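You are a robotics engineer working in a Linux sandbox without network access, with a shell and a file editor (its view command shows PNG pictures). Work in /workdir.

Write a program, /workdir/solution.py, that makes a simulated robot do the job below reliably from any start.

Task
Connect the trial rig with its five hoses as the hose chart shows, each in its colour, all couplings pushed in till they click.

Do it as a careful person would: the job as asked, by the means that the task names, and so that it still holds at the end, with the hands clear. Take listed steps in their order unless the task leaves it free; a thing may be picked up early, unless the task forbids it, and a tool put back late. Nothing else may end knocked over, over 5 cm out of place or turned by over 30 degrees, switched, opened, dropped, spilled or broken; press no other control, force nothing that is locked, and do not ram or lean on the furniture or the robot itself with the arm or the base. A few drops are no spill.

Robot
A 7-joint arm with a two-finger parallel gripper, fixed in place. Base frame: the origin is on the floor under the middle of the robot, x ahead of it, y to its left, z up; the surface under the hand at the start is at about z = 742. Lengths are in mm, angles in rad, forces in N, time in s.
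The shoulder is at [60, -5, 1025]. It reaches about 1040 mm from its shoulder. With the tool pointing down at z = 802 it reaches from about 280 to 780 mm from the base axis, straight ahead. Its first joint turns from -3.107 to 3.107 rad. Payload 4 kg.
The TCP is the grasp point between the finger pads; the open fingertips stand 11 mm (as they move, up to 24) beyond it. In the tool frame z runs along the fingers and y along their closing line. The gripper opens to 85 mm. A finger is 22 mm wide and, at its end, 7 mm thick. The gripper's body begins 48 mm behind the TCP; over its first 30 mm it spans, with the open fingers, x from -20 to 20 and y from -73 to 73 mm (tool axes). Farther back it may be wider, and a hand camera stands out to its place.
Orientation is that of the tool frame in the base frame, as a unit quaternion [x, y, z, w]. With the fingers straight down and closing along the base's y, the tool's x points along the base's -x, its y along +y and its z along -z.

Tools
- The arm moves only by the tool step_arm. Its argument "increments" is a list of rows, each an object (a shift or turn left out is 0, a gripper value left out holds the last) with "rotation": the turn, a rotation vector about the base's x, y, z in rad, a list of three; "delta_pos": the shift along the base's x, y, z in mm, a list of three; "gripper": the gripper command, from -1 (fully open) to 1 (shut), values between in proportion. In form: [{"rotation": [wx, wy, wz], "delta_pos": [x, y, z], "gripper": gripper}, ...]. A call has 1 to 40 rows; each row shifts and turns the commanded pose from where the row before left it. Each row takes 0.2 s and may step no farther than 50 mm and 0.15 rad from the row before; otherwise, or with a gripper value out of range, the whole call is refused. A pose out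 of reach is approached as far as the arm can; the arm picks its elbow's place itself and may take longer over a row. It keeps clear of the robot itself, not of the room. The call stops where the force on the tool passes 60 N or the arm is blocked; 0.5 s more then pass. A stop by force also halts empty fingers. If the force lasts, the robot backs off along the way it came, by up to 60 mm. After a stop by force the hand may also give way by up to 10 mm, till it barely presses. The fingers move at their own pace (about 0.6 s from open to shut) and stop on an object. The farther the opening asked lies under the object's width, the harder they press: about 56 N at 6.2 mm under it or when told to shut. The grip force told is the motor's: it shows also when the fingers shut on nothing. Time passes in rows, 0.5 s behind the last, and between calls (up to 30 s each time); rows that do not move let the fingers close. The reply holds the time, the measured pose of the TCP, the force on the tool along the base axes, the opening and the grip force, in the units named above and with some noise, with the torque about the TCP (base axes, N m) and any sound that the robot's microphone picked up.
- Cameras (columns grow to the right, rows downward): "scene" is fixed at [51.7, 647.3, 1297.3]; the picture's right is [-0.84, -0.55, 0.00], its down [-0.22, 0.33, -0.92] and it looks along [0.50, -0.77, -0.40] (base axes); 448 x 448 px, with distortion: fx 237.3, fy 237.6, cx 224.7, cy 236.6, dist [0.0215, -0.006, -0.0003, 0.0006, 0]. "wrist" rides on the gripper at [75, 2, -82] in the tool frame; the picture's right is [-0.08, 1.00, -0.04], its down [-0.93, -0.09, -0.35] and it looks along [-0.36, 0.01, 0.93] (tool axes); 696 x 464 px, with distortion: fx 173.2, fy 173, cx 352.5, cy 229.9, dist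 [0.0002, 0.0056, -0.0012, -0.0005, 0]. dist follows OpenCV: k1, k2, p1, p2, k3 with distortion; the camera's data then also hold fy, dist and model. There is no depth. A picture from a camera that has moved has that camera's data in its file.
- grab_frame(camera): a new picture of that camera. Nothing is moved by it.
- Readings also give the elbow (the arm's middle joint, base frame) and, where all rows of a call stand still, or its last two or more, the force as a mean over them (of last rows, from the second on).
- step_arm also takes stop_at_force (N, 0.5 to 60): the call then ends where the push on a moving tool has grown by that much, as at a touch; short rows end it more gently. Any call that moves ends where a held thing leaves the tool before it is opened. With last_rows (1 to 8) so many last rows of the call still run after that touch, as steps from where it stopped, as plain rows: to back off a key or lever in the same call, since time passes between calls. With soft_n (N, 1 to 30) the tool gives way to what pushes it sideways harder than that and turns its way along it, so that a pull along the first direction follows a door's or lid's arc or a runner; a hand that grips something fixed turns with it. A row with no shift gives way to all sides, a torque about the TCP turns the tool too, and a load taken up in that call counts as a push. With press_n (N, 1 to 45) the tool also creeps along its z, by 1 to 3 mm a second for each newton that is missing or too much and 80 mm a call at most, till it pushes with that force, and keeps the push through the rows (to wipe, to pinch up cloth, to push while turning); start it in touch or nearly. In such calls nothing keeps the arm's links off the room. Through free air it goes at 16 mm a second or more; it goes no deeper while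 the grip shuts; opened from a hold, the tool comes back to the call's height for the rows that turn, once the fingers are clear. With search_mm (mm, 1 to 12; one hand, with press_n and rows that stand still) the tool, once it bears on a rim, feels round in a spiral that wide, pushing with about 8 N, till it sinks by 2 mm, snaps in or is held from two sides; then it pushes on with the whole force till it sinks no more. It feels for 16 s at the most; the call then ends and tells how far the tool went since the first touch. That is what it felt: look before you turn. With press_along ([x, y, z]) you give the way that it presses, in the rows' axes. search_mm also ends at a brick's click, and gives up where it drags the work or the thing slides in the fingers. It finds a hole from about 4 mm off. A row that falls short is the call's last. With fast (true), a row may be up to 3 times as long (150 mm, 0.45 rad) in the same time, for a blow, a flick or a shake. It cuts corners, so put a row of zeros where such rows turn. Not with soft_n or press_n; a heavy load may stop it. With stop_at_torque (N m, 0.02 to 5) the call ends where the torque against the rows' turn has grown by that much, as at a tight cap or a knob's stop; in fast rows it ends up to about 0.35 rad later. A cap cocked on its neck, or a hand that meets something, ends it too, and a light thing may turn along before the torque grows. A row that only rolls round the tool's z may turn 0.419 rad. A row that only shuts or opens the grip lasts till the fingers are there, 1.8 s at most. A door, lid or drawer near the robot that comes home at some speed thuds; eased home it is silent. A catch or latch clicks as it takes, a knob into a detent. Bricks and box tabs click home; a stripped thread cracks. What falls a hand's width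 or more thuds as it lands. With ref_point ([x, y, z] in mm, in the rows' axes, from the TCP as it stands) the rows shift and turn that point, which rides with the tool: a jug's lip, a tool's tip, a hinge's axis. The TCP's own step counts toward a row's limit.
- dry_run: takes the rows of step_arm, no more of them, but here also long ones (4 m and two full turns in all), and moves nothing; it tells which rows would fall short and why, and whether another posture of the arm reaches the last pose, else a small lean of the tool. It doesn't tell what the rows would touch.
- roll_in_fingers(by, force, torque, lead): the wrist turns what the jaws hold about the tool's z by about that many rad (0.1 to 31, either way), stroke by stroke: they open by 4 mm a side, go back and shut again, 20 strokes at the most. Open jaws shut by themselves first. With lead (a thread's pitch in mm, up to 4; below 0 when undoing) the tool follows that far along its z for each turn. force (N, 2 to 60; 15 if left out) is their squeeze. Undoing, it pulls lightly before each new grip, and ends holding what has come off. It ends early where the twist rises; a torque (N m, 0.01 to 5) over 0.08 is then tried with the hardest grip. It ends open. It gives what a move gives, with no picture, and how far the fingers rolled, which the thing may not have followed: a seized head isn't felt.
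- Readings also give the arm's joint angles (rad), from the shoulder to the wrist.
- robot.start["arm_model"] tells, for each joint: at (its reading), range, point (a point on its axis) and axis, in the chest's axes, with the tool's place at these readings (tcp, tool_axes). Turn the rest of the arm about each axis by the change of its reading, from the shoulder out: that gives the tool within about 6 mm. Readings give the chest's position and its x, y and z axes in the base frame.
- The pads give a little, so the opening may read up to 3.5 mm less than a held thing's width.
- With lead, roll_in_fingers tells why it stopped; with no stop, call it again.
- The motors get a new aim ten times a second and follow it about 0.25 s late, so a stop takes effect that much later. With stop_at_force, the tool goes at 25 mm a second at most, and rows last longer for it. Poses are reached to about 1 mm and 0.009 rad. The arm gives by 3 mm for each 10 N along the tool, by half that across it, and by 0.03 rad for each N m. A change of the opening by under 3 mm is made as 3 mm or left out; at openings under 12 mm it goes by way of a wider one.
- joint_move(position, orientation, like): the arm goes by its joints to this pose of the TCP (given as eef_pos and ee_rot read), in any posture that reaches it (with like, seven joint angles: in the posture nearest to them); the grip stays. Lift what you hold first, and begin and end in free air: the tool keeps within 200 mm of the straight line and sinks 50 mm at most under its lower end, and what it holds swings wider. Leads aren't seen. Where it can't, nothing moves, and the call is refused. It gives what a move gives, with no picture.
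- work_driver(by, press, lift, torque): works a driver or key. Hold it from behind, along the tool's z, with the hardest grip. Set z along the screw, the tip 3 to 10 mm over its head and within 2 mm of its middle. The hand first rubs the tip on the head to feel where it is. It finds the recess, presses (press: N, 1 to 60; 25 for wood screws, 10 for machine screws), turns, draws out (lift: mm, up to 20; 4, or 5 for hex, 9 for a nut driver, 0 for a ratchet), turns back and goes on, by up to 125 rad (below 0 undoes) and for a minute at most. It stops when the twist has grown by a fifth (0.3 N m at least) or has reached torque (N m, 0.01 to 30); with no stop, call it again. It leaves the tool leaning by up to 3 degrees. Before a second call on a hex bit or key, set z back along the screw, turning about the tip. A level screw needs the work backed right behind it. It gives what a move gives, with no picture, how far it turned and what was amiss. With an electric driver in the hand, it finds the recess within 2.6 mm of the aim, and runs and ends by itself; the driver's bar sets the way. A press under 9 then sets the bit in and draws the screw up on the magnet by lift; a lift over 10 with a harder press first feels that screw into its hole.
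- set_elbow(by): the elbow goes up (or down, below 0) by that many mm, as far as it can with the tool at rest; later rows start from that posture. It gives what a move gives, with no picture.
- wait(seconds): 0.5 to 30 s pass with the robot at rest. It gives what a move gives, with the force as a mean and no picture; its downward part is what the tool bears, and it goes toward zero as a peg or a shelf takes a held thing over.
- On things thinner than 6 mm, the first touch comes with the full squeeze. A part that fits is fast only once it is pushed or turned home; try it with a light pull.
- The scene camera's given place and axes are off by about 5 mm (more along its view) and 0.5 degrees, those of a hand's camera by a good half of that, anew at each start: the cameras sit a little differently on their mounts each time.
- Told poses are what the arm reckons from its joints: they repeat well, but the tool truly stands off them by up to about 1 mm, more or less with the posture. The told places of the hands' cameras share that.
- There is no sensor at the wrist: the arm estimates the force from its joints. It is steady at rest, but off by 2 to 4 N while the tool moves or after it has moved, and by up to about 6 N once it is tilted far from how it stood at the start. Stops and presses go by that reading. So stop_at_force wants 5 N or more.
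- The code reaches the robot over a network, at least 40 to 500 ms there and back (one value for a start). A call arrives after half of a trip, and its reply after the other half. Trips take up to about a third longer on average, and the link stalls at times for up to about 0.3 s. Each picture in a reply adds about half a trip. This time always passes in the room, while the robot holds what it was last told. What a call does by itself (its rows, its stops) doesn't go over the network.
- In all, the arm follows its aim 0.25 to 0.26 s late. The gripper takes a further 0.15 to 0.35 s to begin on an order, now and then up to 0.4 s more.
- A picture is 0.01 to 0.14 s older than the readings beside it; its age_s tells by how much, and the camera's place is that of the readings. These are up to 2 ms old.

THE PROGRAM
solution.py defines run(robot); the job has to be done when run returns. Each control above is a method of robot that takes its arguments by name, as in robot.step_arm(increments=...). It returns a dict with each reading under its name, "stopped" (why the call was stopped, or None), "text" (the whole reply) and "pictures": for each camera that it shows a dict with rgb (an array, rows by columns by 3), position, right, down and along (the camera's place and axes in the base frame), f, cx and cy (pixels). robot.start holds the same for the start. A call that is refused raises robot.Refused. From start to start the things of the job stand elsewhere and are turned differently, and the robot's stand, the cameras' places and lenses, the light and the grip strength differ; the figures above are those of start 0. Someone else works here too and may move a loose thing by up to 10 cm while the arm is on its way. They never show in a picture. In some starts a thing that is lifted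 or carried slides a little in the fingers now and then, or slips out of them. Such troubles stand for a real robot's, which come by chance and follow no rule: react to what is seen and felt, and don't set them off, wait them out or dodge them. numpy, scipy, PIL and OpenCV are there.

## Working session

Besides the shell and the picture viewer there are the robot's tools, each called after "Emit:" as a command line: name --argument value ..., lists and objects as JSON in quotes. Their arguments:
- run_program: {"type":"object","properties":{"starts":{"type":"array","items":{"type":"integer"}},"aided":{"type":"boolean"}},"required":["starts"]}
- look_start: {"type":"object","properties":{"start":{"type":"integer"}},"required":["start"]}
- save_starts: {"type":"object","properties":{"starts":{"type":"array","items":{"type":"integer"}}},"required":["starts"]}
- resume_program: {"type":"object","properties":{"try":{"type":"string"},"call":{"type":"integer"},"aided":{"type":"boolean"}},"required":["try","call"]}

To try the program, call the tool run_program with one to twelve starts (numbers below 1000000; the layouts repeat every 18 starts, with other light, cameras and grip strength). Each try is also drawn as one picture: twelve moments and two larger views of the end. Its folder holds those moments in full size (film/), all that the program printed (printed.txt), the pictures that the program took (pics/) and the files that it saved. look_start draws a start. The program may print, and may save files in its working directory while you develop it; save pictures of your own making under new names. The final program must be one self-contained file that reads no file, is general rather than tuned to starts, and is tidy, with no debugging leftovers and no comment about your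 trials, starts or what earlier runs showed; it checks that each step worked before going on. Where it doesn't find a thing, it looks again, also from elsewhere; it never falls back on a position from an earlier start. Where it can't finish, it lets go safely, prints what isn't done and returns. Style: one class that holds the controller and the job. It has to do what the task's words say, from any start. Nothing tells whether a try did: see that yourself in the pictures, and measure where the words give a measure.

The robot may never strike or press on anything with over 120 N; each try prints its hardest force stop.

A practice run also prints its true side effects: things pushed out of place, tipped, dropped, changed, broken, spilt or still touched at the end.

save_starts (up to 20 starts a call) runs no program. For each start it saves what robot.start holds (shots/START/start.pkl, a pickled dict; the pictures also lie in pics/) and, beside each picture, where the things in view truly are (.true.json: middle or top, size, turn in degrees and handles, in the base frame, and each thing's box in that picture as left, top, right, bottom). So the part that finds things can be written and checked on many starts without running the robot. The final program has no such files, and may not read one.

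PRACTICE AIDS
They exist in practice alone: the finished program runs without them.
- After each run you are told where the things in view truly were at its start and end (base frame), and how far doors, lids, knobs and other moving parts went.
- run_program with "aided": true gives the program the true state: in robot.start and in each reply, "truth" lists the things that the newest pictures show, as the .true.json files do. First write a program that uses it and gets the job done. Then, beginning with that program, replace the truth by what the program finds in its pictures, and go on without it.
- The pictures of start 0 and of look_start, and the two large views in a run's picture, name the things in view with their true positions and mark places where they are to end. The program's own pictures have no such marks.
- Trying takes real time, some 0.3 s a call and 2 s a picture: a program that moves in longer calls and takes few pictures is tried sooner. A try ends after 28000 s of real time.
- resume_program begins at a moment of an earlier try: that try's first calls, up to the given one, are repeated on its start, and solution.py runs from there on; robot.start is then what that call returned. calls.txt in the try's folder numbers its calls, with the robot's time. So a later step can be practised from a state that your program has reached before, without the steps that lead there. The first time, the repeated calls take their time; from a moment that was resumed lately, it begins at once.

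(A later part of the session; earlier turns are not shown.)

```bash
cd /workdir && cat src/70_plan.py; cat exp.py rec.py build.py
```

```text
    # ----------------------------------------------------------------- plan

    def make_plan(self):
        """Order the hoses so that each one's free end comes to lie clear of the couplings plugged in before.

        The plan lists each colour with the ports that may be plugged first. It is built from the last hose backward.
        """
        left, self.plan = list(range(len(self.COLOURS))), []
        while left:
            rooms = {}
            for colour in left:
                taken = self.ports[[port for other in left if other != colour for port in self.links[other]]]
                rests = self.ports[self.links[colour]] + [self.LEG_GAP, -self.LEG_GAP]
                rooms[colour] = np.min(np.abs(rests[:, None] - taken), 1, initial=45)
            colour = max(left, key=lambda colour: (rooms[colour].max(), self.links[colour][1]))
            self.plan.insert(0, (colour, self.links[colour][rooms[colour] == rooms[colour].max()]))
            left.remove(colour)

    def undone(self):
        return [entry for entry in self.plan if not self.clicked.issuperset(self.links[entry[0]])]

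    def is_loose(self, colour):
        return colour in self.bodies and all(end['port'] is None for end in self.ends if end['colour'] == colour) \
            and self.clicked.isdisjoint(self.links[colour])

    def in_the_way(self, colour):
        """The loose hoses that have to be moved before this one is plugged in."""
        low, high = self.ports[self.links[colour]]
        found = set()
        for other, body in self.bodies.items():
            s, t, _, radius = body.T
            inside = np.minimum(s - low, high - s) + np.where(radius > self.HOSE_RADIUS, 25, 0)
            if other != colour and self.is_loose(other) and ((inside > 0) & (t < 230)).any():
                found.add(other)
        for _ in self.COLOURS:
            for end in self.ends:
                if end['colour'] == colour or end['colour'] in found:
                    found |= set(filter(self.is_loose, self.overlaid(end)))
        return {other for other in found if self.parked.count(other) < 4}

    def free_place(self, grip):
        """Where (s, t) to lay a hose down so that it lies alone and doesn't hinder those that come before it."""
        end = grip['end']
        colour, side = end['colour'], end['side']
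        balls = np.vstack([np.zeros((0, 4))] + [body for other, body in self.bodies.items() if other != colour])
        if not self.is_loose(colour):
            balls, anchor = np.vstack([balls, end['body'][-15:]]), end['body'][-1, 0]
            upright = dict(grip, lean=0.3, shift=0, depth=4)
            return max(itertools.product(anchor - side * np.arange(30, 145, 5), (60, 80)), key=lambda place:
                       self.clearance(self.hand_at(upright, [*place, self.SLEEVE_RADIUS, 0, 0]), 30, balls))
        before = itertools.takewhile(lambda entry: entry[0] != colour, self.undone())
        stretches = [self.ports[self.links[other]] + [-25, 25] for other, _ in before]

        def cost(s):
            low, high = sorted([s - side * 20, s + side * 110])
            beyond = max(self.bench_span[0] + 30 - low, high - self.bench_span[1] + 30, 0)
            beyond += max(0, 30 - self.spare_reach(*self.hand_at(grip, [low, 70, 10, 0, 0])))
            crowd = np.max(np.minimum(balls[:, 0] - low, high - balls[:, 0]) + 28, initial=0)
            hinders = sum(max(0, min(high - a, b - low, 30) + 5) / (1 + k) for k, (a, b) in enumerate(stretches))
            return 5 * beyond + 2 * crowd + hinders + abs(s - end['pose'][0]) / 200

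        return min(np.arange(*self.bench_span, 5), key=cost), 70

    def best_plug(self, colour, first_ports):
        """The best grip and the port for the next end of a hose, or None."""
        ends = [end for end in self.ends if end['colour'] == colour]
        free = [port for port in self.links[colour] if port not in self.clicked]
        stuck = [end for end in ends if end['port'] in free]
        choices = []
        for end in stuck or [end for end in ends if end['port'] is None]:
            port = end['port'] if stuck else free[0 if end['side'] > 0 else -1]
            if self.is_loose(colour) and not (port in first_ports and (end['plain'] or self.parked.count(colour) > 2)):
                continue
            seat = [self.ports[port], self.SLEEVE_HALF - 20, self.PORT_HEIGHT, 0, 0]
            choices += [(grip, port) for grip in self.grips(end)
                        if grip['true'] and (stuck or grip['gap'] > -1 - self.parked.count(colour))
                        and self.spare_reach(*self.hand_at(grip, seat)) > 12]
        return min(choices, key=lambda choice: choice[0]['cost'], default=None)

    def advance(self):
        """Do the one next thing: lay a hose out of the way, or plug an end in."""
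        colour, first_ports = self.undone()[0]
        movers = self.in_the_way(colour)
        choice = None if movers else self.best_plug(colour, first_ports)
        if choice:
            (grip, *goal), act = choice, self.plug
        else:
            ends = [end for end in self.ends if end['colour'] in (movers or {colour}) and end['port'] is None]
            grips = [(grip['cost'] + burden, grip) for end in ends for burden in [sum(self.overlaid(end).values())]
                     for grip in self.grips(end)]
            if not grips:
                return
            grip, act = min(grips, key=lambda entry: entry[0])[1], self.park
            goal = self.free_place(grip)
        if self.take(grip):
            if act(grip, *goal) and not choice:
                self.parked.append(grip['end']['colour'])
        else:
            self.misses.append(self.along(grip['pose'], grip['shift']))
        self.let_go(grip)

    def connect(self):
        low, high = -60.0, self.ports[-1] + 60
        for _ in range(self.ROUNDS):
            self.survey(low, high)
            for colour, ports in enumerate(self.links):
                ends = [end for end in self.ends if end['colour'] == colour and end['whole']]
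                if ends:
                    self.clicked -= set(ports) - {end['port'] for end in ends}
            if not self.undone():
                return
            if len(self.ends) < self.PORTS and high - low < self.ports[-1] + 480:
                low, high = -160.0, self.ports[-1] + 330
                continue
            self.advance()
            spread = np.concatenate([body[:, 0] for body in self.bodies.values()]
                                    + [self.to_rig(self.pose()[0])[0] + [-60, 60]])
            low, high = max(min(spread.min(), -30), -160), max(spread.max(), self.ports[-1] + 30)

    def run(self):
        self.take_posture()
        if not self.find_rig():
            return print('Not done: the row of ports was not found; no hose is connected.')
        if not self.read_chart():
            return print('Not done: the hose chart could not be read; no hose is connected.')
        self.make_plan()
        self.connect()
        for colour, _ in self.undone():
            print(f'Not done: the {self.COLOURS[colour]} hose is not connected at both ends.')
class Dev(HoseJob):
    ROUNDS = 20
    def log(self, *a):
        with open('log.txt', 'a') as f: print('[%d t%d]' % (self.robot.n, self.reading['time_s']), *a, file=f)
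    def make_plan(self):
        super().make_plan()
        self.robot.note(ports=self.ports, origin=self.origin, yaw=self.yaw, eye_error=self.eye_error, links=self.links, plan=self.plan)
        self.log('plan', [(self.COLOURS[c], self.links[c].tolist()) for c, l in self.plan], 'f', self.focal)
    def survey(self, low, high):
        n = self.robot.n; super().survey(low, high)
        self.robot.note(survey=(n, low, high), ends=self.ends, bodies=self.bodies, bench_span=self.bench_span, clicked=set(self.clicked), parked=list(self.parked), misses=list(self.misses))
        bad = [self.COLOURS[c] for c in range(5) if sum(e['colour'] == c and e['whole'] for e in self.ends) < 2]
        if bad: self.log('survey: not whole', bad)
    def take(self, grip):
        n = self.robot.n; ok = super().take(grip)
        self.robot.note(take=n, grip=grip, ok=ok)
        self.log('take', self.COLOURS[grip['end']['colour']], np.round(grip['pose'][:3]), np.round(grip['pose'][3:], 2), ' '.join('%s %.1f' % (k[:3], grip.get(k, -1)) for k in ('shift', 'behind', 'lean', 'opening', 'gap', 'width')), 'F%d' % self.reading['gripper_force'], 'ok' if ok else 'FAIL %s' % self.reading['stopped'])
        return ok
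    def park(self, grip, s, t):
        ok = super().park(grip, s, t); self.log('  park', round(s), t, 'ok' if ok else 'FAIL %s' % self.reading['stopped']); return ok
    def plug(self, grip, port):
        n = self.robot.n; ok = super().plug(grip, port)
        self.robot.note(plug=n, port=port, ok=ok, grip=grip)
        self.log('  plug', port, 'peak %d' % self.peak, 'ok' if ok else 'FAIL %s' % self.reading['stopped']); return ok
    def push_home(self, port):
        self.peak = 0; return super().push_home(port)
    peak = 0
    def step(self, rows, **kw):
        r = super().step(rows, **kw); self.peak = max(self.peak, np.linalg.norm(self.reading['wrist_force']))
        if 'search_mm' in kw: self.log('    search', self.reading.get('the tool went since the first touch'), (r or '')[18:50])
        elif r: self.log('    STOP', r[:90])
        if self.reading.get('heard') not in (None, 'snap'): self.log('    HEARD', self.reading['heard'])
        return r
def run(robot):
    t = time.time(); j = Dev(Rec(robot)); j.run()
    print('clicked', len(j.clicked), 'parked', len(j.parked), 'misses', len(j.misses), 'wall', round(time.time() - t))
import pickle, time, traceback, sys
class Rec:
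    def __init__(self, robot):
        self._r = robot; self.start = robot.start; self.Refused = robot.Refused
        self.f = open('calls.pkl', 'wb'); self.n = 0; self.truth = robot.start.get('truth')
        self._put('start', {}, robot.start)
    def _put(self, name, kw, r):
        st = [f.name for f in traceback.extract_stack()[:-2] if f.filename.endswith('solution.py')]
        r = dict(r); r['pictures'] = {k: dict(p, rgb=cv2.imencode('.png', np.asarray(p['rgb']))[1]) for k, p in r.get('pictures', {}).items()}
        pickle.dump((self.n, name, kw, r, st), self.f); self.f.flush()
    def note(self, **kw):
        pickle.dump((self.n, 'note', kw, {}, []), self.f); self.f.flush()
    def __getattr__(self, name):
        def call(**kw):
            r = getattr(self._r, name)(**kw); self.n += 1
            self.truth = r.get('truth')
            self._put(name, kw, r)
            return r
        return call
import sys,glob
core=''.join(open(f).read() for f in sorted(glob.glob('/workdir/src/*.py')))
open('/workdir/core.py','w').write(core)
extra=''.join(open('/workdir/'+f).read() for f in sys.argv[1:])
open('/workdir/solution.py','w').write(core+('\n\n'+extra if extra else ''))
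```

```bash
cd /workdir && cat src/40_see.py
```

```text
    # ---------------------------------------------------------------- hoses

    @staticmethod
    def finger_tip(opening):
        """How far the fingertips stand beyond the TCP."""
        return np.interp(opening, [0, 16, 32, 50, 70, 85], [23.5, 23.5, 23.0, 21.0, 16.0, 10.0])

    def clear_of_hand(self, view):
        """Mask of the pixels that the gripper doesn't hide."""
        rows, columns = view['rgb'].shape[:2]
        pixels = np.stack(np.meshgrid(np.arange(1.5, columns, 4), np.arange(1.5, rows, 4)), -1)
        position, axes = view['hand']
        points = self.cast(view, pixels, position + 11 * axes[:, 0], axes[:, 0])
        ahead = (points - view['at']) @ view['axes'][2] > 0
        _, y, z = ((points - position) @ axes).T
        y, back, half = np.abs(y), self.finger_tip(view['opening']) - z, view['opening'] / 2
        hand = (z < -42) | ((back > -2) & (y > 0.62 * half - 1) & ((y < half + 17) | (back > 36)))
        clear = np.uint8(~(hand & ahead)).reshape(pixels.shape[:2])
        clear = cv2.resize(cv2.erode(clear, np.ones((3, 3))), (columns, rows), interpolation=cv2.INTER_NEAREST)
        clear[:3] = 0
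        return clear.astype(np.float32)

    def classify(self, view):
        """Add to a view how much each pixel looks like each hose, like brass and like the bench.

        Hues are taken against the bench's own colour, which takes out the cast of light and camera.
        """
        def ramp(value, low, high):
            return np.clip((value - low) / (high - low), 0, 1)

        rgb = cv2.GaussianBlur(view['rgb'], (0, 0), 0.6) + 10
        seen = self.clear_of_hand(view)
        tint = np.log(rgb[..., [0, 2]] / rgb[..., 1:2])
        strip = np.stack(np.meshgrid(np.arange(-150, self.ports[-1] + 250, 6), np.arange(20, 200, 6), [0]), -1)[:, :, 0]
        pixels = self.project(view, self.to_base(strip))
        on_bench = self.sample(seen, pixels) > 0.99
        if on_bench.sum() > 50:
            self.bench_colour = np.median(self.sample(np.dstack([tint, rgb[..., 0]]), pixels)[on_bench], 0)
        tint -= self.bench_colour[:2]
        strength, hue = cv2.cartToPolar(tint[..., 0].copy(), tint[..., 1].copy(), angleInDegrees=True)
        lit = ramp(rgb.max(-1), 40, 65)

        def hued(middle, width, low, high, soft=10):
            return ramp(np.abs((hue - middle + 180) % 360 - 180), width + soft, width) * ramp(strength, low, high) * lit

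        light = rgb[..., 0] / self.bench_colour[2]
        pale = np.minimum(rgb[..., 0], 1.15 * rgb[..., 1])
        ground = cv2.medianBlur(np.uint8(np.clip(pale, 0, 255)), 61).astype(np.float32)
        ground = np.maximum(ground, 0.9 * self.bench_colour[2])
        white = (ramp(pale / ground, 1.12, 1.34) * ramp(strength, 0.46, 0.34)
                 * ramp(tint[..., 0] - tint[..., 1], -0.04, 0.05))
        gloss = 10 * np.clip(light - 1.5, -0.4, 0.6)  # yellow and brass are close in hue, but yellow is brighter
        yellow, green, red, blue = self.HUES
        maps = [hued(yellow + gloss, 11, 0.28, 0.5, 8) * (1 - white), hued(green, 22, 0.2, 0.55),
                hued(red, 22, 0.25, 0.7), hued(blue, 24, 0.13, 0.34), white, hued(303 + gloss, 14, 0.25, 0.55),
                ramp(strength, 0.16, 0.1) * ramp(light, 0.45, 0.6), np.ones_like(seen)]
        view['maps'] = (np.dstack(maps) * seen[..., None]).astype(np.float32)
        return view

    def carve(self, views, low, high):
        """Rebuild the hoses over the bench from s = low to high out of several views.

        Returns the grid's corner, a volume per colour that is high inside that hose, and a map of the bare bench.
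        """
        corner = np.array([low, -80.0, self.LEVELS[0]])
        s, t = np.meshgrid(np.arange(low, high, self.CELL), np.arange(corner[1], 410, self.CELL))
        sheets = []
        for view in views:
            maps = view['maps'].copy()
            maps[..., self.BRASS] = maps[..., self.SEEN] - maps[..., :self.BENCH].max(-1)
            lookup = cv2.initUndistortRectifyMap(view['lens'], view['dist'], None, view['lens'], maps.shape[1::-1],
                                                 cv2.CV_32FC2)[0]
            lookup[np.linalg.norm(lookup - view['lens'][:2, 2], axis=-1) > 1.35 * view['lens'][0, 0]] = -9
            sheets.append([self.sample(np.ascontiguousarray(half), lookup) for half in np.dsplit(maps, 2)])
        volumes, bench = np.zeros((len(self.COLOURS), len(self.LEVELS), *s.shape), np.float32), None
        for layer, level in enumerate(self.LEVELS):
            sums = np.zeros((2, *s.shape, 4), np.float32)
            for view, halves in zip(views, sheets):
                start = self.to_base([corner[0], corner[1], level]) - view['at']
                warp = view['lens'] @ view['axes'] @ np.column_stack([*(self.CELL * self.rig_axes()[:2]), start])
                for total, half in zip(sums, halves):
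                    total += cv2.warpPerspective(half, warp, s.shape[::-1], flags=cv2.INTER_LINEAR | cv2.WARP_INVERSE_MAP)
            *hits, misses, bare, seen = cv2.split(sums[0]) + cv2.split(sums[1])
            volumes[:, layer] = hits / (hits + 1.5 * misses + 0.7)
            if level == 0:
                bench = bare / np.maximum(seen, 1)
        volumes[..., (t < 4) & self.beside_rig(s)] = 0
        return corner, volumes, bench

    def coupling_score(self, views, colour, poses):
        """How well couplings with these poses (s, t, h, turn, dip) explain the views, 1 at best."""
        middle = self.to_base(poses[:, :3])
        axis = heading(self.yaw + poses[:, 3], poses[:, 4])
        half, radius = self.SLEEVE_HALF, self.SLEEVE_RADIUS
        total, weight = 0.0, 20.0
        for view in views:
            ray = unit(middle - view['at'])
            side = np.cross(axis, ray)
            slant = np.clip((axis * ray).sum(1) / np.linalg.norm(side, axis=1), -2, 2)
            front = half + np.where(slant > 0, radius, 3.5) * slant
            rear = -half + np.where(slant > 0, 5.0, radius) * slant
            tip, end = self.NOSE + 2 * np.abs(slant), half + 5.3 * np.abs(slant)
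            # along the axis, across it, weight of the hose's colour, weight of brass
            probes = [(a, b, w, 0) for a in (-9, -4.5, 0, 4.5, 9) for b, w in
                      ((0, 1), (radius - 1.4, 1), (1.4 - radius, 1), (radius + 1.6, -1), (-radius - 1.6, -1))]
            probes += [(way * (end + a), b, w, 0) for way in (-1, 1) for b in (-6, 6) for a, w in ((-2, 1), (2.5, -1))]
            probes += [(front - 2, 0, 1, 0), (rear + 2, 0, 1, 0), (front + 2.5, 0, -1, 1), (rear - 2.5, 0, -1, 1),
                       ((front + tip) / 2, 0, 0, 1.5), (tip - 2.5, 0, -1, 1.5), (tip + 3, 0, -1, -1.5),
                       (-self.TAIL - 5, 0, 1.5, 0), (-self.TAIL - 10, 0, 1.5, 0)]
            along = np.stack([np.broadcast_to(probe[0], slant.shape) for probe in probes], 1)
            across, own, brass = np.array([probe[1:] for probe in probes], float).T
            points = middle[:, None] + along[..., None] * axis[:, None] + across[:, None] * unit(side)[:, None]
            found = self.sample(view['probe', colour], self.project(view, points))
            sharpness = np.minimum(view['lens'][0, 0] / np.linalg.norm(middle - view['at'], axis=1), 1.3) / 0.7
            sharpness = sharpness ** 2 / (1 + 0.5 * slant ** 2)
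            total = total + sharpness * (found[..., 0] @ own + found[..., 1] @ brass)
            weight = weight + sharpness * (found[..., 2] @ (np.maximum(own, 0) + np.maximum(brass, 0)))
        return total / weight

    def views_of(self, views, colour, place):
        """The nearest views that show a place, made ready for coupling_score."""
        point = self.to_base(place)
        views = [view for view in sorted(views, key=lambda view: np.linalg.norm(view['at'] - point))
                 if unit(point - view['at']) @ view['axes'][2] > 0.6
                 and self.sample(view['maps'][..., self.SEEN], self.project(view, point[None, None]))[0, 0] > 0.5][:5]
        for view in views:
            if ('probe', colour) not in view:
                maps = view['maps']
                hidden = np.delete(maps[..., :self.BRASS], colour, -1).max(-1) * (1 - maps[..., self.BRASS])
                view['probe', colour] = np.dstack([maps[..., colour], maps[..., self.BRASS],
                                                   maps[..., self.SEEN] - 0.7 * hidden])
        return views

    def refine_coupling(self, views, colour, pose, spread=1.0):
        """The best pose near a given one, and its score."""
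        random = np.random.default_rng(0)
        pose, scatter = np.array(pose, float), np.diag(spread * np.array([3.0, 3.0, 3.0, 0.15, 0.15]))
        for _ in range(12):
            tries = pose + random.standard_normal((160, 5)) @ scatter.T
            best = tries[np.argsort(-self.coupling_score(views, colour, tries))[:20]]
            scatter = np.linalg.cholesky(0.7 * (best - pose).T @ (best - pose) / len(best) + 0.2 * scatter @ scatter.T)
            pose = best.mean(0)
        pose[3] = wrap(pose[3])
        return pose, self.coupling_score(views, colour, pose[None])[0]

    def find_couplings(self, views, colour, corner, volume):
        """Poses of up to two couplings of a colour, the surest first."""
        thick = ndimage.gaussian_filter(np.maximum(volume - 0.3, 0), 2.2)
        peaks = np.argwhere((thick == ndimage.maximum_filter(thick, (9, 5, 5))) & (thick > 0.15))
        peaks = sorted(peaks, key=lambda peak: -thick[tuple(peak)])[:5]
        tries = np.array(list(itertools.product((-7, 0, 7), (-7, 0, 7), [0], np.arange(24) * np.pi / 12,
                                                (-0.4, 0, 0.4, 0.8))))
        found = []
        for peak in peaks:
            place = corner + self.CELL * peak[::-1]
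            near = self.views_of(views, colour, place)
            if len(near) < 2:
                continue
            poses = tries + np.r_[place, 0, 0]
            scores = self.coupling_score(near, colour, poses)
            for _ in range(3):
                start = poses[scores.argmax()]
                found.append(self.refine_coupling(near, colour, start))
                alike = np.abs(wrap(poses[:, 3] - start[3])) < 1.0
                scores[alike & (np.linalg.norm(poses[:, :2] - start[:2], axis=1) < 12)] = -1
        kept = []
        for pose, score in sorted(found, key=lambda entry: -entry[1]):
            if score > 0.42 and all(np.linalg.norm(pose[:3] - other[:3]) > 13 for other in kept):
                kept.append(np.r_[pose, score])
        return kept

    @staticmethod
    def axis_of(pose):
        """The way that a coupling of pose (s, t, h, turn, dip) points, in the rig's frame."""
        return heading(pose[..., 3], pose[..., 4])[..., [1, 0, 2]] * [-1, -1, 1]

    def along(self, pose, distance):
        """Places on a coupling's axis, counted from the middle of its sleeve toward its nose."""
        return pose[:3] + np.multiply.outer(distance, self.axis_of(pose))

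    def trace(self, corner, volume, start, goal=None):
        """Follow a hose from one coupling's tail, to the other's if that is known. Returns poses that point to start."""
        stride, count = self.STRIDE, round(self.HOSE_LENGTH / self.STRIDE)
        volume = ndimage.gaussian_filter(volume, 0.6)
        bends = np.array(list(itertools.product(np.linspace(-0.4, 0.4, 9), (-0.15, 0, 0.15))))
        paths, merit = np.r_[self.along(start, -self.TAIL), start[3:5]][None, None], np.zeros(1)
        best, best_merit = paths[0], -np.inf
        for done in range(1, count + (1 if goal is None else 7)):
            parent = np.repeat(np.arange(len(paths)), len(bends))
            poses, bend = paths[parent, -1], np.tile(bends, (len(paths), 1))
            poses[:, 3:] += bend
            poses[:, :3] -= stride * self.axis_of(poses)
            inside = ndimage.map_coordinates(volume, ((poses[:, :3] - corner) / self.CELL).T[::-1], order=1, mode='nearest')
            merit = merit[parent] + inside - 0.6 - 3 * (bend ** 2).sum(1) - 0.001 * np.abs(poses[:, 2] - 3)
            rank = merit
            if goal is not None:
                gap = np.linalg.norm(poses[:, :3] - self.along(goal, -self.TAIL), axis=1)
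                rank = merit - 0.1 * np.maximum(gap - stride * (count + 6 - done), 0)
            order = np.argsort(-rank)
            cells = np.round(poses[order, :4] / [2.5, 2.5, 2.5, 0.2]) @ [1, 1e3, 1e6, 1e9]
            keep = order[np.sort(np.unique(cells, return_index=True)[1])[:400]]
            paths, merit = np.concatenate([paths[parent[keep]], poses[keep, None]], 1), merit[keep]
            if done >= count - (0 if goal is None else 6):
                final = merit if goal is None else merit - 0.3 * gap[keep] - 3 * self.axis_of(poses[keep]) @ self.axis_of(goal)
                if final.max() > best_merit:
                    best, best_merit = paths[final.argmax()], final.max()
        return best

    def find_hose(self, views, colour, corner, volume):
        """The ends of a hose. Each has the hose's body as balls (s, t, h, radius), counted from its own nose."""
        poses = self.find_couplings(views, colour, corner, volume)
        if not poses:
            return []
        for pair in itertools.combinations(poses[:3], 2):
            path = self.trace(corner, volume, *pair)
            if np.linalg.norm(path[-1, :3] - self.along(pair[1], -self.TAIL)) < 10:
                whole = True
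                break
        else:
            pair, whole = [pose for pose in poses[:2] if pose[5] > 0.5], False
            path = self.trace(corner, volume, poses[0])
        heads = [np.column_stack([self.along(pose, self.OUTLINE[0]), self.OUTLINE[1]]) for pose in pair]
        hose = np.column_stack([path[:, :3], np.full(len(path), self.HOSE_RADIUS)])
        body = np.vstack(heads[:1] + [hose] + [head[::-1] for head in heads[1:]])
        curl = path[-1, 3] - path[0, 3]
        return [{'colour': colour, 'pose': self.rested(pose), 'body': body[::way], 'side': way * np.copysign(1, curl),
                 'whole': whole, 'plain': whole and 1.6 < abs(curl) < 4.6, 'port': self.port_of(pose)}
                for pose, way in zip(pair, (1, -1))]

    def rested(self, pose):
        """A coupling's pose, put flat on the bench if it is seen nearly so."""
        s, t, h, turn, dip = pose[:5]
        if h < self.SLEEVE_RADIUS + self.SLEEVE_HALF * abs(dip) + 3.5 and abs(dip) < 0.25:
            dip -= np.clip(dip, -0.06, 0.035)
            h = self.SLEEVE_RADIUS + self.SLEEVE_HALF * abs(dip)
        return np.array([s, t, h, turn, dip])

    def port_of(self, pose):
        """The port in which a coupling's nose is, or None."""
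        s, t, h = self.along(pose, self.NOSE)
        port = int(np.abs(self.ports - s).argmin())
        return port if t < -3 and np.hypot(s - self.ports[port], h - self.PORT_HEIGHT) < 10 else None

    def survey(self, low, high):
        """Look over the bench from s = low to high and note how the hoses lie."""
        stations = np.linspace(low, high, int((high - low) / 90) + 2) + self.random.uniform(-20, 20)
        views = [self.look_from([s, 265, 250], pitch=0.05, opening=self.WIDE) for s in stations[::2]]
        views += [self.look_from([s, 115, 240], pitch=-0.1) for s in stations[1::2][::-1]]
        views = [self.classify(view) for view in views]
        corner, volumes, bench = self.carve(views, low - 200, high + 300)
        s, t = (corner[k] + self.CELL * np.arange(bench.shape[1 - k]) for k in (0, 1))
        self.bench_span = np.sort(np.r_[s[bench[(t > 30) & (t < 220)].mean(0) > 0.5], self.ports])[[0, -1]]
        volumes[..., (s < self.bench_span[0]) | (s > self.bench_span[1])] = 0
        self.ends = [end for colour, volume in enumerate(volumes) for end in self.find_hose(views, colour, corner, volume)]
        self.bodies = {end['colour']: end['body'] for end in self.ends}
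```

```bash
cd /workdir && cat src/20_rig.py src/30_chart.py; cat lib.py sh.py sh2.py sv.py pv.py ed.py; ls runs
```

```text
    # ------------------------------------------------------------------ rig

    def ring_candidates(self, view):
        """Places at the ports' height of brass spots of a ring's size on a dark ground."""
        rgb = cv2.GaussianBlur(view['rgb'], (0, 0), 0.7)
        warmth = (rgb[..., 0] - rgb[..., 2]) / (rgb[..., 0] + rgb[..., 2] + 30)
        light = rgb[..., :2].mean(-1)
        found = []
        for level in (0.22, 0.15, 0.08, 0.3):
            count, labels, stats, middles = cv2.connectedComponentsWithStats((warmth > level).astype(np.uint8))
            places = self.cast(view, middles, UP * (self.origin[2] + self.PORT_HEIGHT))
            for k in range(1, count):
                x, y, w, h, area = stats[k]
                depth = (places[k] - view['at']) @ view['axes'][2]
                radius = self.RING_RADIUS * view['lens'][0, 0] / max(depth, 1.0)
                if not (80 < depth < 900 and 0.8 < area / radius ** 2 < 5 and 1.4 < max(w, h) / radius < 4):
                    continue
                window = np.s_[max(y - 4, 0):y + h + 4, max(x - 4, 0):x + w + 4]
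                spot = labels[window] == k
                around = ndimage.binary_dilation(spot, iterations=3) & ~ndimage.binary_dilation(spot)
                if (np.median(light[window][around]) < 0.85 * np.percentile(light[window][spot], 70)
                        and np.median(warmth[window][around]) < np.percentile(warmth[window][spot], 70) - 0.13
                        and all(np.linalg.norm(places[k] - other) > 15 for other in found)):
                    found.append(places[k])
        return np.array(found).reshape(-1, 3)

    @staticmethod
    def longest_row(places):
        """The most places that lie well apart on one line."""
        best = places[:0]
        for a, b in itertools.combinations(places, 2):
            if not 80 < np.linalg.norm(b - a) < 720:
                continue
            along = unit(b - a)
            run = (places - a) @ along
            near = (np.abs(np.cross(along, places - a)[:, 2]) < 7) & (run > -1) & (run < (b - a) @ along + 1)
            row = places[near][np.argsort(run[near])]
            row = row[np.r_[True, np.diff(row @ along) > 35]]
            if len(row) > len(best):
                best = row
        return best

    def face_row(self, row):
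        """Set the rig's frame by a row of ports; returns their s."""
        middle = row.mean(0)
        along = np.linalg.svd(row - middle)[2][0]
        ahead = np.cross(UP, along)
        ahead *= np.sign(ahead @ (middle - self.shoulder))
        self.yaw = np.arctan2(ahead[1], ahead[0])
        self.origin = middle - UP * self.PORT_HEIGHT
        self.origin = self.to_base([self.to_rig(row)[:, 0].min(), 0, 0])
        return np.sort(self.to_rig(row)[:, 0])

    def find_row(self):
        """Find the row of ports roughly; returns their s, or None."""
        for swing in (0.0, -0.7, 0.6, -1.3, 1.2):
            self.move((np.array([*(390 * heading(swing + 0.25)[:2]), self.origin[2] + 270]), hand_axes(swing, 0.3)))
            row = self.longest_row(self.ring_candidates(self.shoot()))
            if len(row) < 5:
                continue
            span, seen = self.face_row(row)[-1], np.zeros((0, 3))
            for s in (span / 2, span / 2 - 200, span / 2 + 200, span / 2 - 330, span / 2 + 330):
                seen = np.vstack([seen, self.ring_candidates(self.look_from([s, 240, 270], pitch=0.4))])
                row = self.longest_row(seen[np.abs(self.to_rig(seen)[:, 1]) < 40])
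                if len(row) == self.PORTS:
                    return self.face_row(row)
        return None

    def port_place(self, port):
        return np.array([self.ports[port], 0.0, self.PORT_HEIGHT])

    def beside_rig(self, s):
        return (s > -self.UNIT_SIZE) & (s < self.ports[-1] + self.UNIT_SIZE)

    def sight_ring(self, view, port, reach):
        """The pixel of a port's middle, sought within reach mm of where it is expected, or None."""
        grid = np.arange(-reach - 15, reach + 15.1, 0.5)
        across, up = np.meshgrid(grid, grid)
        place = self.port_place(port)
        pixels = self.project(view, self.to_base(place + np.stack([across, 0 * up, up], -1)))
        rim = self.project(view, self.to_base(place + [[-14, 0, 0], [14, 0, 0], [0, 0, -14], [0, 0, 14]]))
        size = np.linalg.svd([rim[1] - rim[0], rim[3] - rim[2]])[1][1]
        off_axis = unit(self.to_base(place) - view['at']) @ view['axes'][2]
        if size < 8 or off_axis < 0.66 or rim.min() < 2 or (rim > np.array(view['rgb'].shape[1::-1]) - 3).any():
            return None
        patch = self.sample(view['rgb'] @ np.float32([1.0, 0.3, -0.7]), pixels)
        radius = np.hypot(across, up)[2 * reach:-2 * reach, 2 * reach:-2 * reach]
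        ring = np.float32((radius > self.BORE_RADIUS) & (radius < self.RING_RADIUS))
        match = cv2.matchTemplate(patch, cv2.GaussianBlur(ring, (0, 0), 30 / size), cv2.TM_CCOEFF_NORMED)
        i, k = np.unravel_index(match.argmax(), match.shape)
        if match[i, k] < 0.82 or not (0 < i < 4 * reach and 0 < k < 4 * reach):
            return None
        peak = [n + (a - c) / (2 * (a - 2 * b + c)) for n, (a, b, c) in
                ((k, match[i, k - 1:k + 2]), (i, match[i - 1:i + 2, k]))]
        return self.project(view, self.to_base(place + [peak[0] / 2 - reach, 0, peak[1] / 2 - reach]))

    def adjust(self, views, reach):
        """Fit the rig's frame, the ports and the camera's mount to the rings in all views."""
        views = [self.mounted(view, self.eye_error) for view in views]
        sights = [{port: pixel for port in range(self.PORTS)
                   if (pixel := self.sight_ring(view, port, reach)) is not None} for view in views]
        guess = np.r_[np.zeros(6), self.origin, self.yaw, self.ports[1:]]
        spread = np.r_[[2.5] * 3, [0.005] * 3, [20.0] * 3, 0.05, [20.0] * (self.PORTS - 1)]

        def misses(x):
            values = guess + x * spread
            self.eye_error, self.origin, self.yaw = values[:6], values[6:9], values[9]
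            self.ports = np.r_[0.0, values[10:]]
            middles = self.to_base([self.port_place(port) for port in range(self.PORTS)])
            return np.concatenate([0.3 * x] + [
                (self.project(self.mounted(view, self.eye_error), middles[list(seen)]) - list(seen.values())).ravel()
                for view, seen in zip(views, sights) if seen])

        left = misses(least_squares(misses, np.zeros(len(guess)), loss='soft_l1', f_scale=0.5).x)[len(guess):]
        counts = [sum(port in seen for seen in sights) for port in range(self.PORTS)]
        return min(counts) >= 2 and np.median(np.abs(left)) < 0.7

    def find_rig(self):
        """Find the ports and measure them from many sides."""
        for lift in (0, 30, -20):
            self.ports = self.find_row()
            if self.ports is None:
                continue
            end = self.ports[-1]
            stations = [(end - 90, 150, 190, 0, 0.45, 0), (end - 30, 150, 210, 0.7, 0.45, 0),
                        (end - 260, 150, 210, -0.7, 0.45, 0), (end / 2, 120, 240, 0, 0.1, 0.45),
                        (end / 2, 190, 170, 0, 0.7, 0), (end / 2, 120, 240, 0, 0.1, -0.45),
                        (260, 150, 210, 0.7, 0.45, 0), (60, 150, 210, -0.7, 0.45, 0), (110, 150, 190, 0, 0.45, 0)]
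            views = [self.look_from([s, t, h + lift], *turns) for s, t, h, *turns in stations]
            if [self.adjust(views, reach) for reach in (20, 12, 5)][-1]:
                return True
        return False

    # ---------------------------------------------------------------- chart

    def scan_chart(self, view):
        """Scan the chart like a bar code. Returns the colours of each line that crosses all ten drawn hose ends."""
        s, h = np.meshgrid(np.arange(-250.0, self.ports[-1] + 250), np.arange(50.0, 800.0, 2))
        readings = []
        for slope in np.linspace(-0.06, 0.06, 7):
            plane = np.stack([s, np.full_like(s, -self.CHART_DISTANCE), h + slope * (s - s.mean())], -1)
            rgb = self.sample(view['rgb'], self.project(view, self.to_base(plane)))
            pale = cv2.GaussianBlur(rgb, (0, 0), 1).min(-1)
            outlines = cv2.findContours(np.uint8(pale > 0.7 * np.percentile(pale, 97)), cv2.RETR_EXTERNAL,
                                        cv2.CHAIN_APPROX_SIMPLE)[0]
            if not outlines:
                continue
            sheet = cv2.fillPoly(np.zeros(s.shape, np.uint8), [max(outlines, key=cv2.contourArea)], 1)
            sheet = cv2.erode(sheet, np.ones((7, 21)))
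            rgb = cv2.blur(rgb, (3, 3)) + 10
            ink = np.log(cv2.morphologyEx(rgb, cv2.MORPH_CLOSE, np.ones((1, 25))) / rgb)
            ink = ndimage.gaussian_filter1d(ink, 3, 1) * sheet[..., None]
            for line in ink[sheet.any(1)]:
                marks = line[find_peaks(line.mean(1), prominence=0.035, distance=14)[0]]
                colours = tuple(self.ink_colour(mark) for mark in marks)
                if sorted(colours) == sorted(2 * list(range(len(self.COLOURS)))):
                    readings.append(colours)
        return readings

    def ink_colour(self, ink):
        """The hose's colour that a mark stands for, from how much red, green and blue it takes from the paper."""
        if np.ptp(ink) < 0.08:
            return self.COLOURS.index('white')
        hue = np.arctan2(ink[1] - ink[2], ink[1] - ink[0])
        return int(np.abs(wrap(hue - np.radians(self.HUES))).argmin())

    def read_chart(self):
        """Set the two ports of each hose. Two pictures have to agree."""
        verdicts = []
        for shift, t, pitch in ((0, 0, 1.0), (60, -30, 1.1), (-60, -30, 1.1), (0, 80, 0.9), (150, 0, 1.2), (-150, 0, 1.2)):
            readings = self.scan_chart(self.look_from([self.ports[-1] / 2 + shift, t, 400], pitch=pitch))
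            verdict = max(readings, key=readings.count, default=None)
            if readings.count(verdict) < 4:
                continue
            if verdict in verdicts:
                self.links = [np.flatnonzero(np.array(verdict) == colour) for colour in range(len(self.COLOURS))]
                return True
            verdicts.append(verdict)
        return False

from dev import *
from core import *
import time,sys
np.set_printoptions(suppress=True,linewidth=200,precision=2)
COL=np.array([[255,230,0],[0,220,60],[255,40,40],[60,110,255],[255,255,255]])
def job(d):
    cs=calls(d); j=HoseJob(FakeRobot(cs))
    n=[c[2] for c in cs if c[1]=='note' and 'ports' in c[2]][0]
    for k,v in n.items(): setattr(j,k,v)
    return j,cs
def views(j,cs,lo=0,hi=10**9):
    V=[]
    for c in cs:
        if 'eef_pos' in c[3]: j.reading=c[3]
        if c[0]>hi: break
        if c[1]=='grab_frame' and lo<c[0]: V.append(j.make_view(pic(c[3]))); V[-1]['n']=c[0]; V[-1]['truth']=c[3].get('truth')
    return V
def err(j,k,c,truth):
    a=heading(j.yaw+c[3],c[4]); m=j.to_base(c[:3])+3*a
    T=[t for t in truth if t['name']==j.COLOURS[k]+' coupling']
    if not T: return 'no truth'
    t=min(T,key=lambda t:np.linalg.norm(t['centre']-m))
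    e=m-t['centre']
    return 'ax%.1f lat%.1f z%.1f yaw%.0f dip%.0f/%d'%(e@a,e@np.cross(UP,a),e[2],(np.degrees(j.yaw+c[3])-t['yaw'])%180-90,np.degrees(c[4]),90-t['tilt'])
from lib import *
d=sys.argv[1]; lo,hi=int(sys.argv[2]),int(sys.argv[3])
j,cs=job('runs/'+d)
for n,name,kw,r,st in cs:
    if lo<=n<=hi and name!='note':
        if 'eef_pos' in r:
            R=Rotation.from_quat(r['ee_rot']).as_matrix(); A=j.rig_axes()
            e=Rotation.from_matrix(R@np.diag([-1,1,-1])).as_euler('ZXY')
            ex={k:v for k,v in r.items() if k not in ['stopped','text','time_s','eef_pos','ee_rot','wrist_force','ft_torque','opening','gripper_force','joint angles','elbow',"joints allow a turn about the tool's z of",'chest position','chest axes','truth','pictures','mean force']}
            print(n,'/'.join(x for x in st[-3:] if x not in('step','move')),len(kw.get('increments',[])),np.round(j.to_rig(np.array(r['eef_pos'])+19*R[:,2]),1),np.round([e[0]-j.yaw,-e[2],e[1]],2),'F',np.round(A@r['wrist_force']),'o',r['opening'],(r['stopped'] or '')[:50],ex or '')
        else: print(n,name)
from lib import *
def show(d,lo,hi,j=None):
  if j is None: j,cs=job('runs/'+d)
  else: cs=calls('runs/'+d)
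  for n,name,kw,r,st in cs:
    if lo<=n<=hi and name!='note' and 'eef_pos' in r:
        R=Rotation.from_quat(r['ee_rot']).as_matrix(); A=j.rig_axes(); p=np.array(r['eef_pos'])+19*R[:,2]
        e=Rotation.from_matrix(R@np.diag([-1,1,-1])).as_euler('ZXY')
        T=[t for t in r.get('truth') or [] if 'coupl' in t['name']]
        t=min(T,key=lambda t:np.linalg.norm(t['centre']-p),default=None)
        print(n,np.round(j.to_rig(p),1),np.round([e[0]-j.yaw,-e[2],e[1]],2),'F',np.round(A@r['wrist_force']).astype(int),t and (np.round(j.to_rig(np.array(t['centre'])),1).tolist(),t.get('tilt'),round((t['yaw']-np.degrees(j.yaw))%180-90)),r.get('heard',''),(r['stopped'] or '')[18:34])
if __name__=='__main__': show(sys.argv[1],int(sys.argv[2]),int(sys.argv[3]))
from lib import *
def draw(j,n,grip=None,lo=-160,hi=1000):
    im=np.full((340,hi-lo,3),50,np.uint8); o=np.array([lo,-20])
    cv2.line(im,(0,20),(2000,20),(110,110,110)); cv2.line(im,(0,285),(2000,285),(110,110,110))
    for k,s in enumerate(j.ports): cv2.circle(im,(int(s-lo),12),6,(0,255,0) if k in n['clicked'] else (160,120,0),-1)
    B=np.vstack([np.c_[b,np.full(len(b),c)] for c,b in n['bodies'].items()])
    for b in B[np.argsort(B[:,2])]:
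        cv2.circle(im,tuple((b[:2]-o).astype(int).tolist()),int(round(b[3])),(COL[int(b[4])]*np.clip(.55+b[2]/80,.3,1)).tolist(),-1)
    if grip is not None: cv2.circle(im,tuple((j.along(grip['pose'],grip['shift'])[:2]-o).astype(int).tolist()),18,(255,0,255),2)
    return im
if __name__=='__main__':
  ims=[];lab=[]
  for a in sys.argv[1:]:
    d,lo,hi=a.split(':'); j,cs=job('runs/'+d); N=[c for c in cs if c[1]=='note']
    for i,c in enumerate(N):
        if 'survey' in c[2] and int(lo)<=c[0]<=int(hi):
            ims.append(draw(j,c[2],N[i+1][2].get('grip') if i+1<len(N) else None)); lab.append(d[4:]+':%d'%c[0])
  sheet(ims,3,fn='v/b.png',scale=0.42,labels=lab)
from lib import *
# usage: pv.py dir:n,n,n dir:n ... [size]
ims=[];lab=[]
for a in sys.argv[1:]:
    d,ns=a.split(':'); j,cs=job('runs/'+d)
    for n in map(int,ns.split(',')):
        v=views(j,cs,n-1,n)[0]; p,R=v['hand']
        c=j.project(v,p+17*R[:,2]); f=v['lens'][0,0]; k=640/f
        M=np.array([[-k,0,180+k*c[0]],[0,-k,180+k*c[1]]])
        ims.append(cv2.warpAffine(np.uint8(v['rgb']),M,(360,360),flags=cv2.INTER_CUBIC)); lab.append(d[4:]+':%d'%n)
sheet(ims,4,labels=lab)
def sub(fn,a,b):
    fn='/workdir/src/'+fn
    s=open(fn).read(); assert s.count(a)==1,(fn,s.count(a),a); open(fn,'w').write(s.replace(a,b))
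def cut(fn,a,b,new):
    fn='/workdir/src/'+fn
    s=open(fn).read(); i=s.index(a); k=s.index(b,i+1) if b else len(s); open(fn,'w').write(s[:i]+new+s[k:])
002_start1
004_start1
005_start1
005_start9
006_start4
007_start4
008_start0
008_start1
008_start13
008_start22
008_start26
008_start28
009_start0
009_start2
009_start3
009_start5
009_start8
009_start9
010_start0
010_start2
010_start9
011_start0
011_start13
011_start2
011_start4
011_start8
011_start9
```

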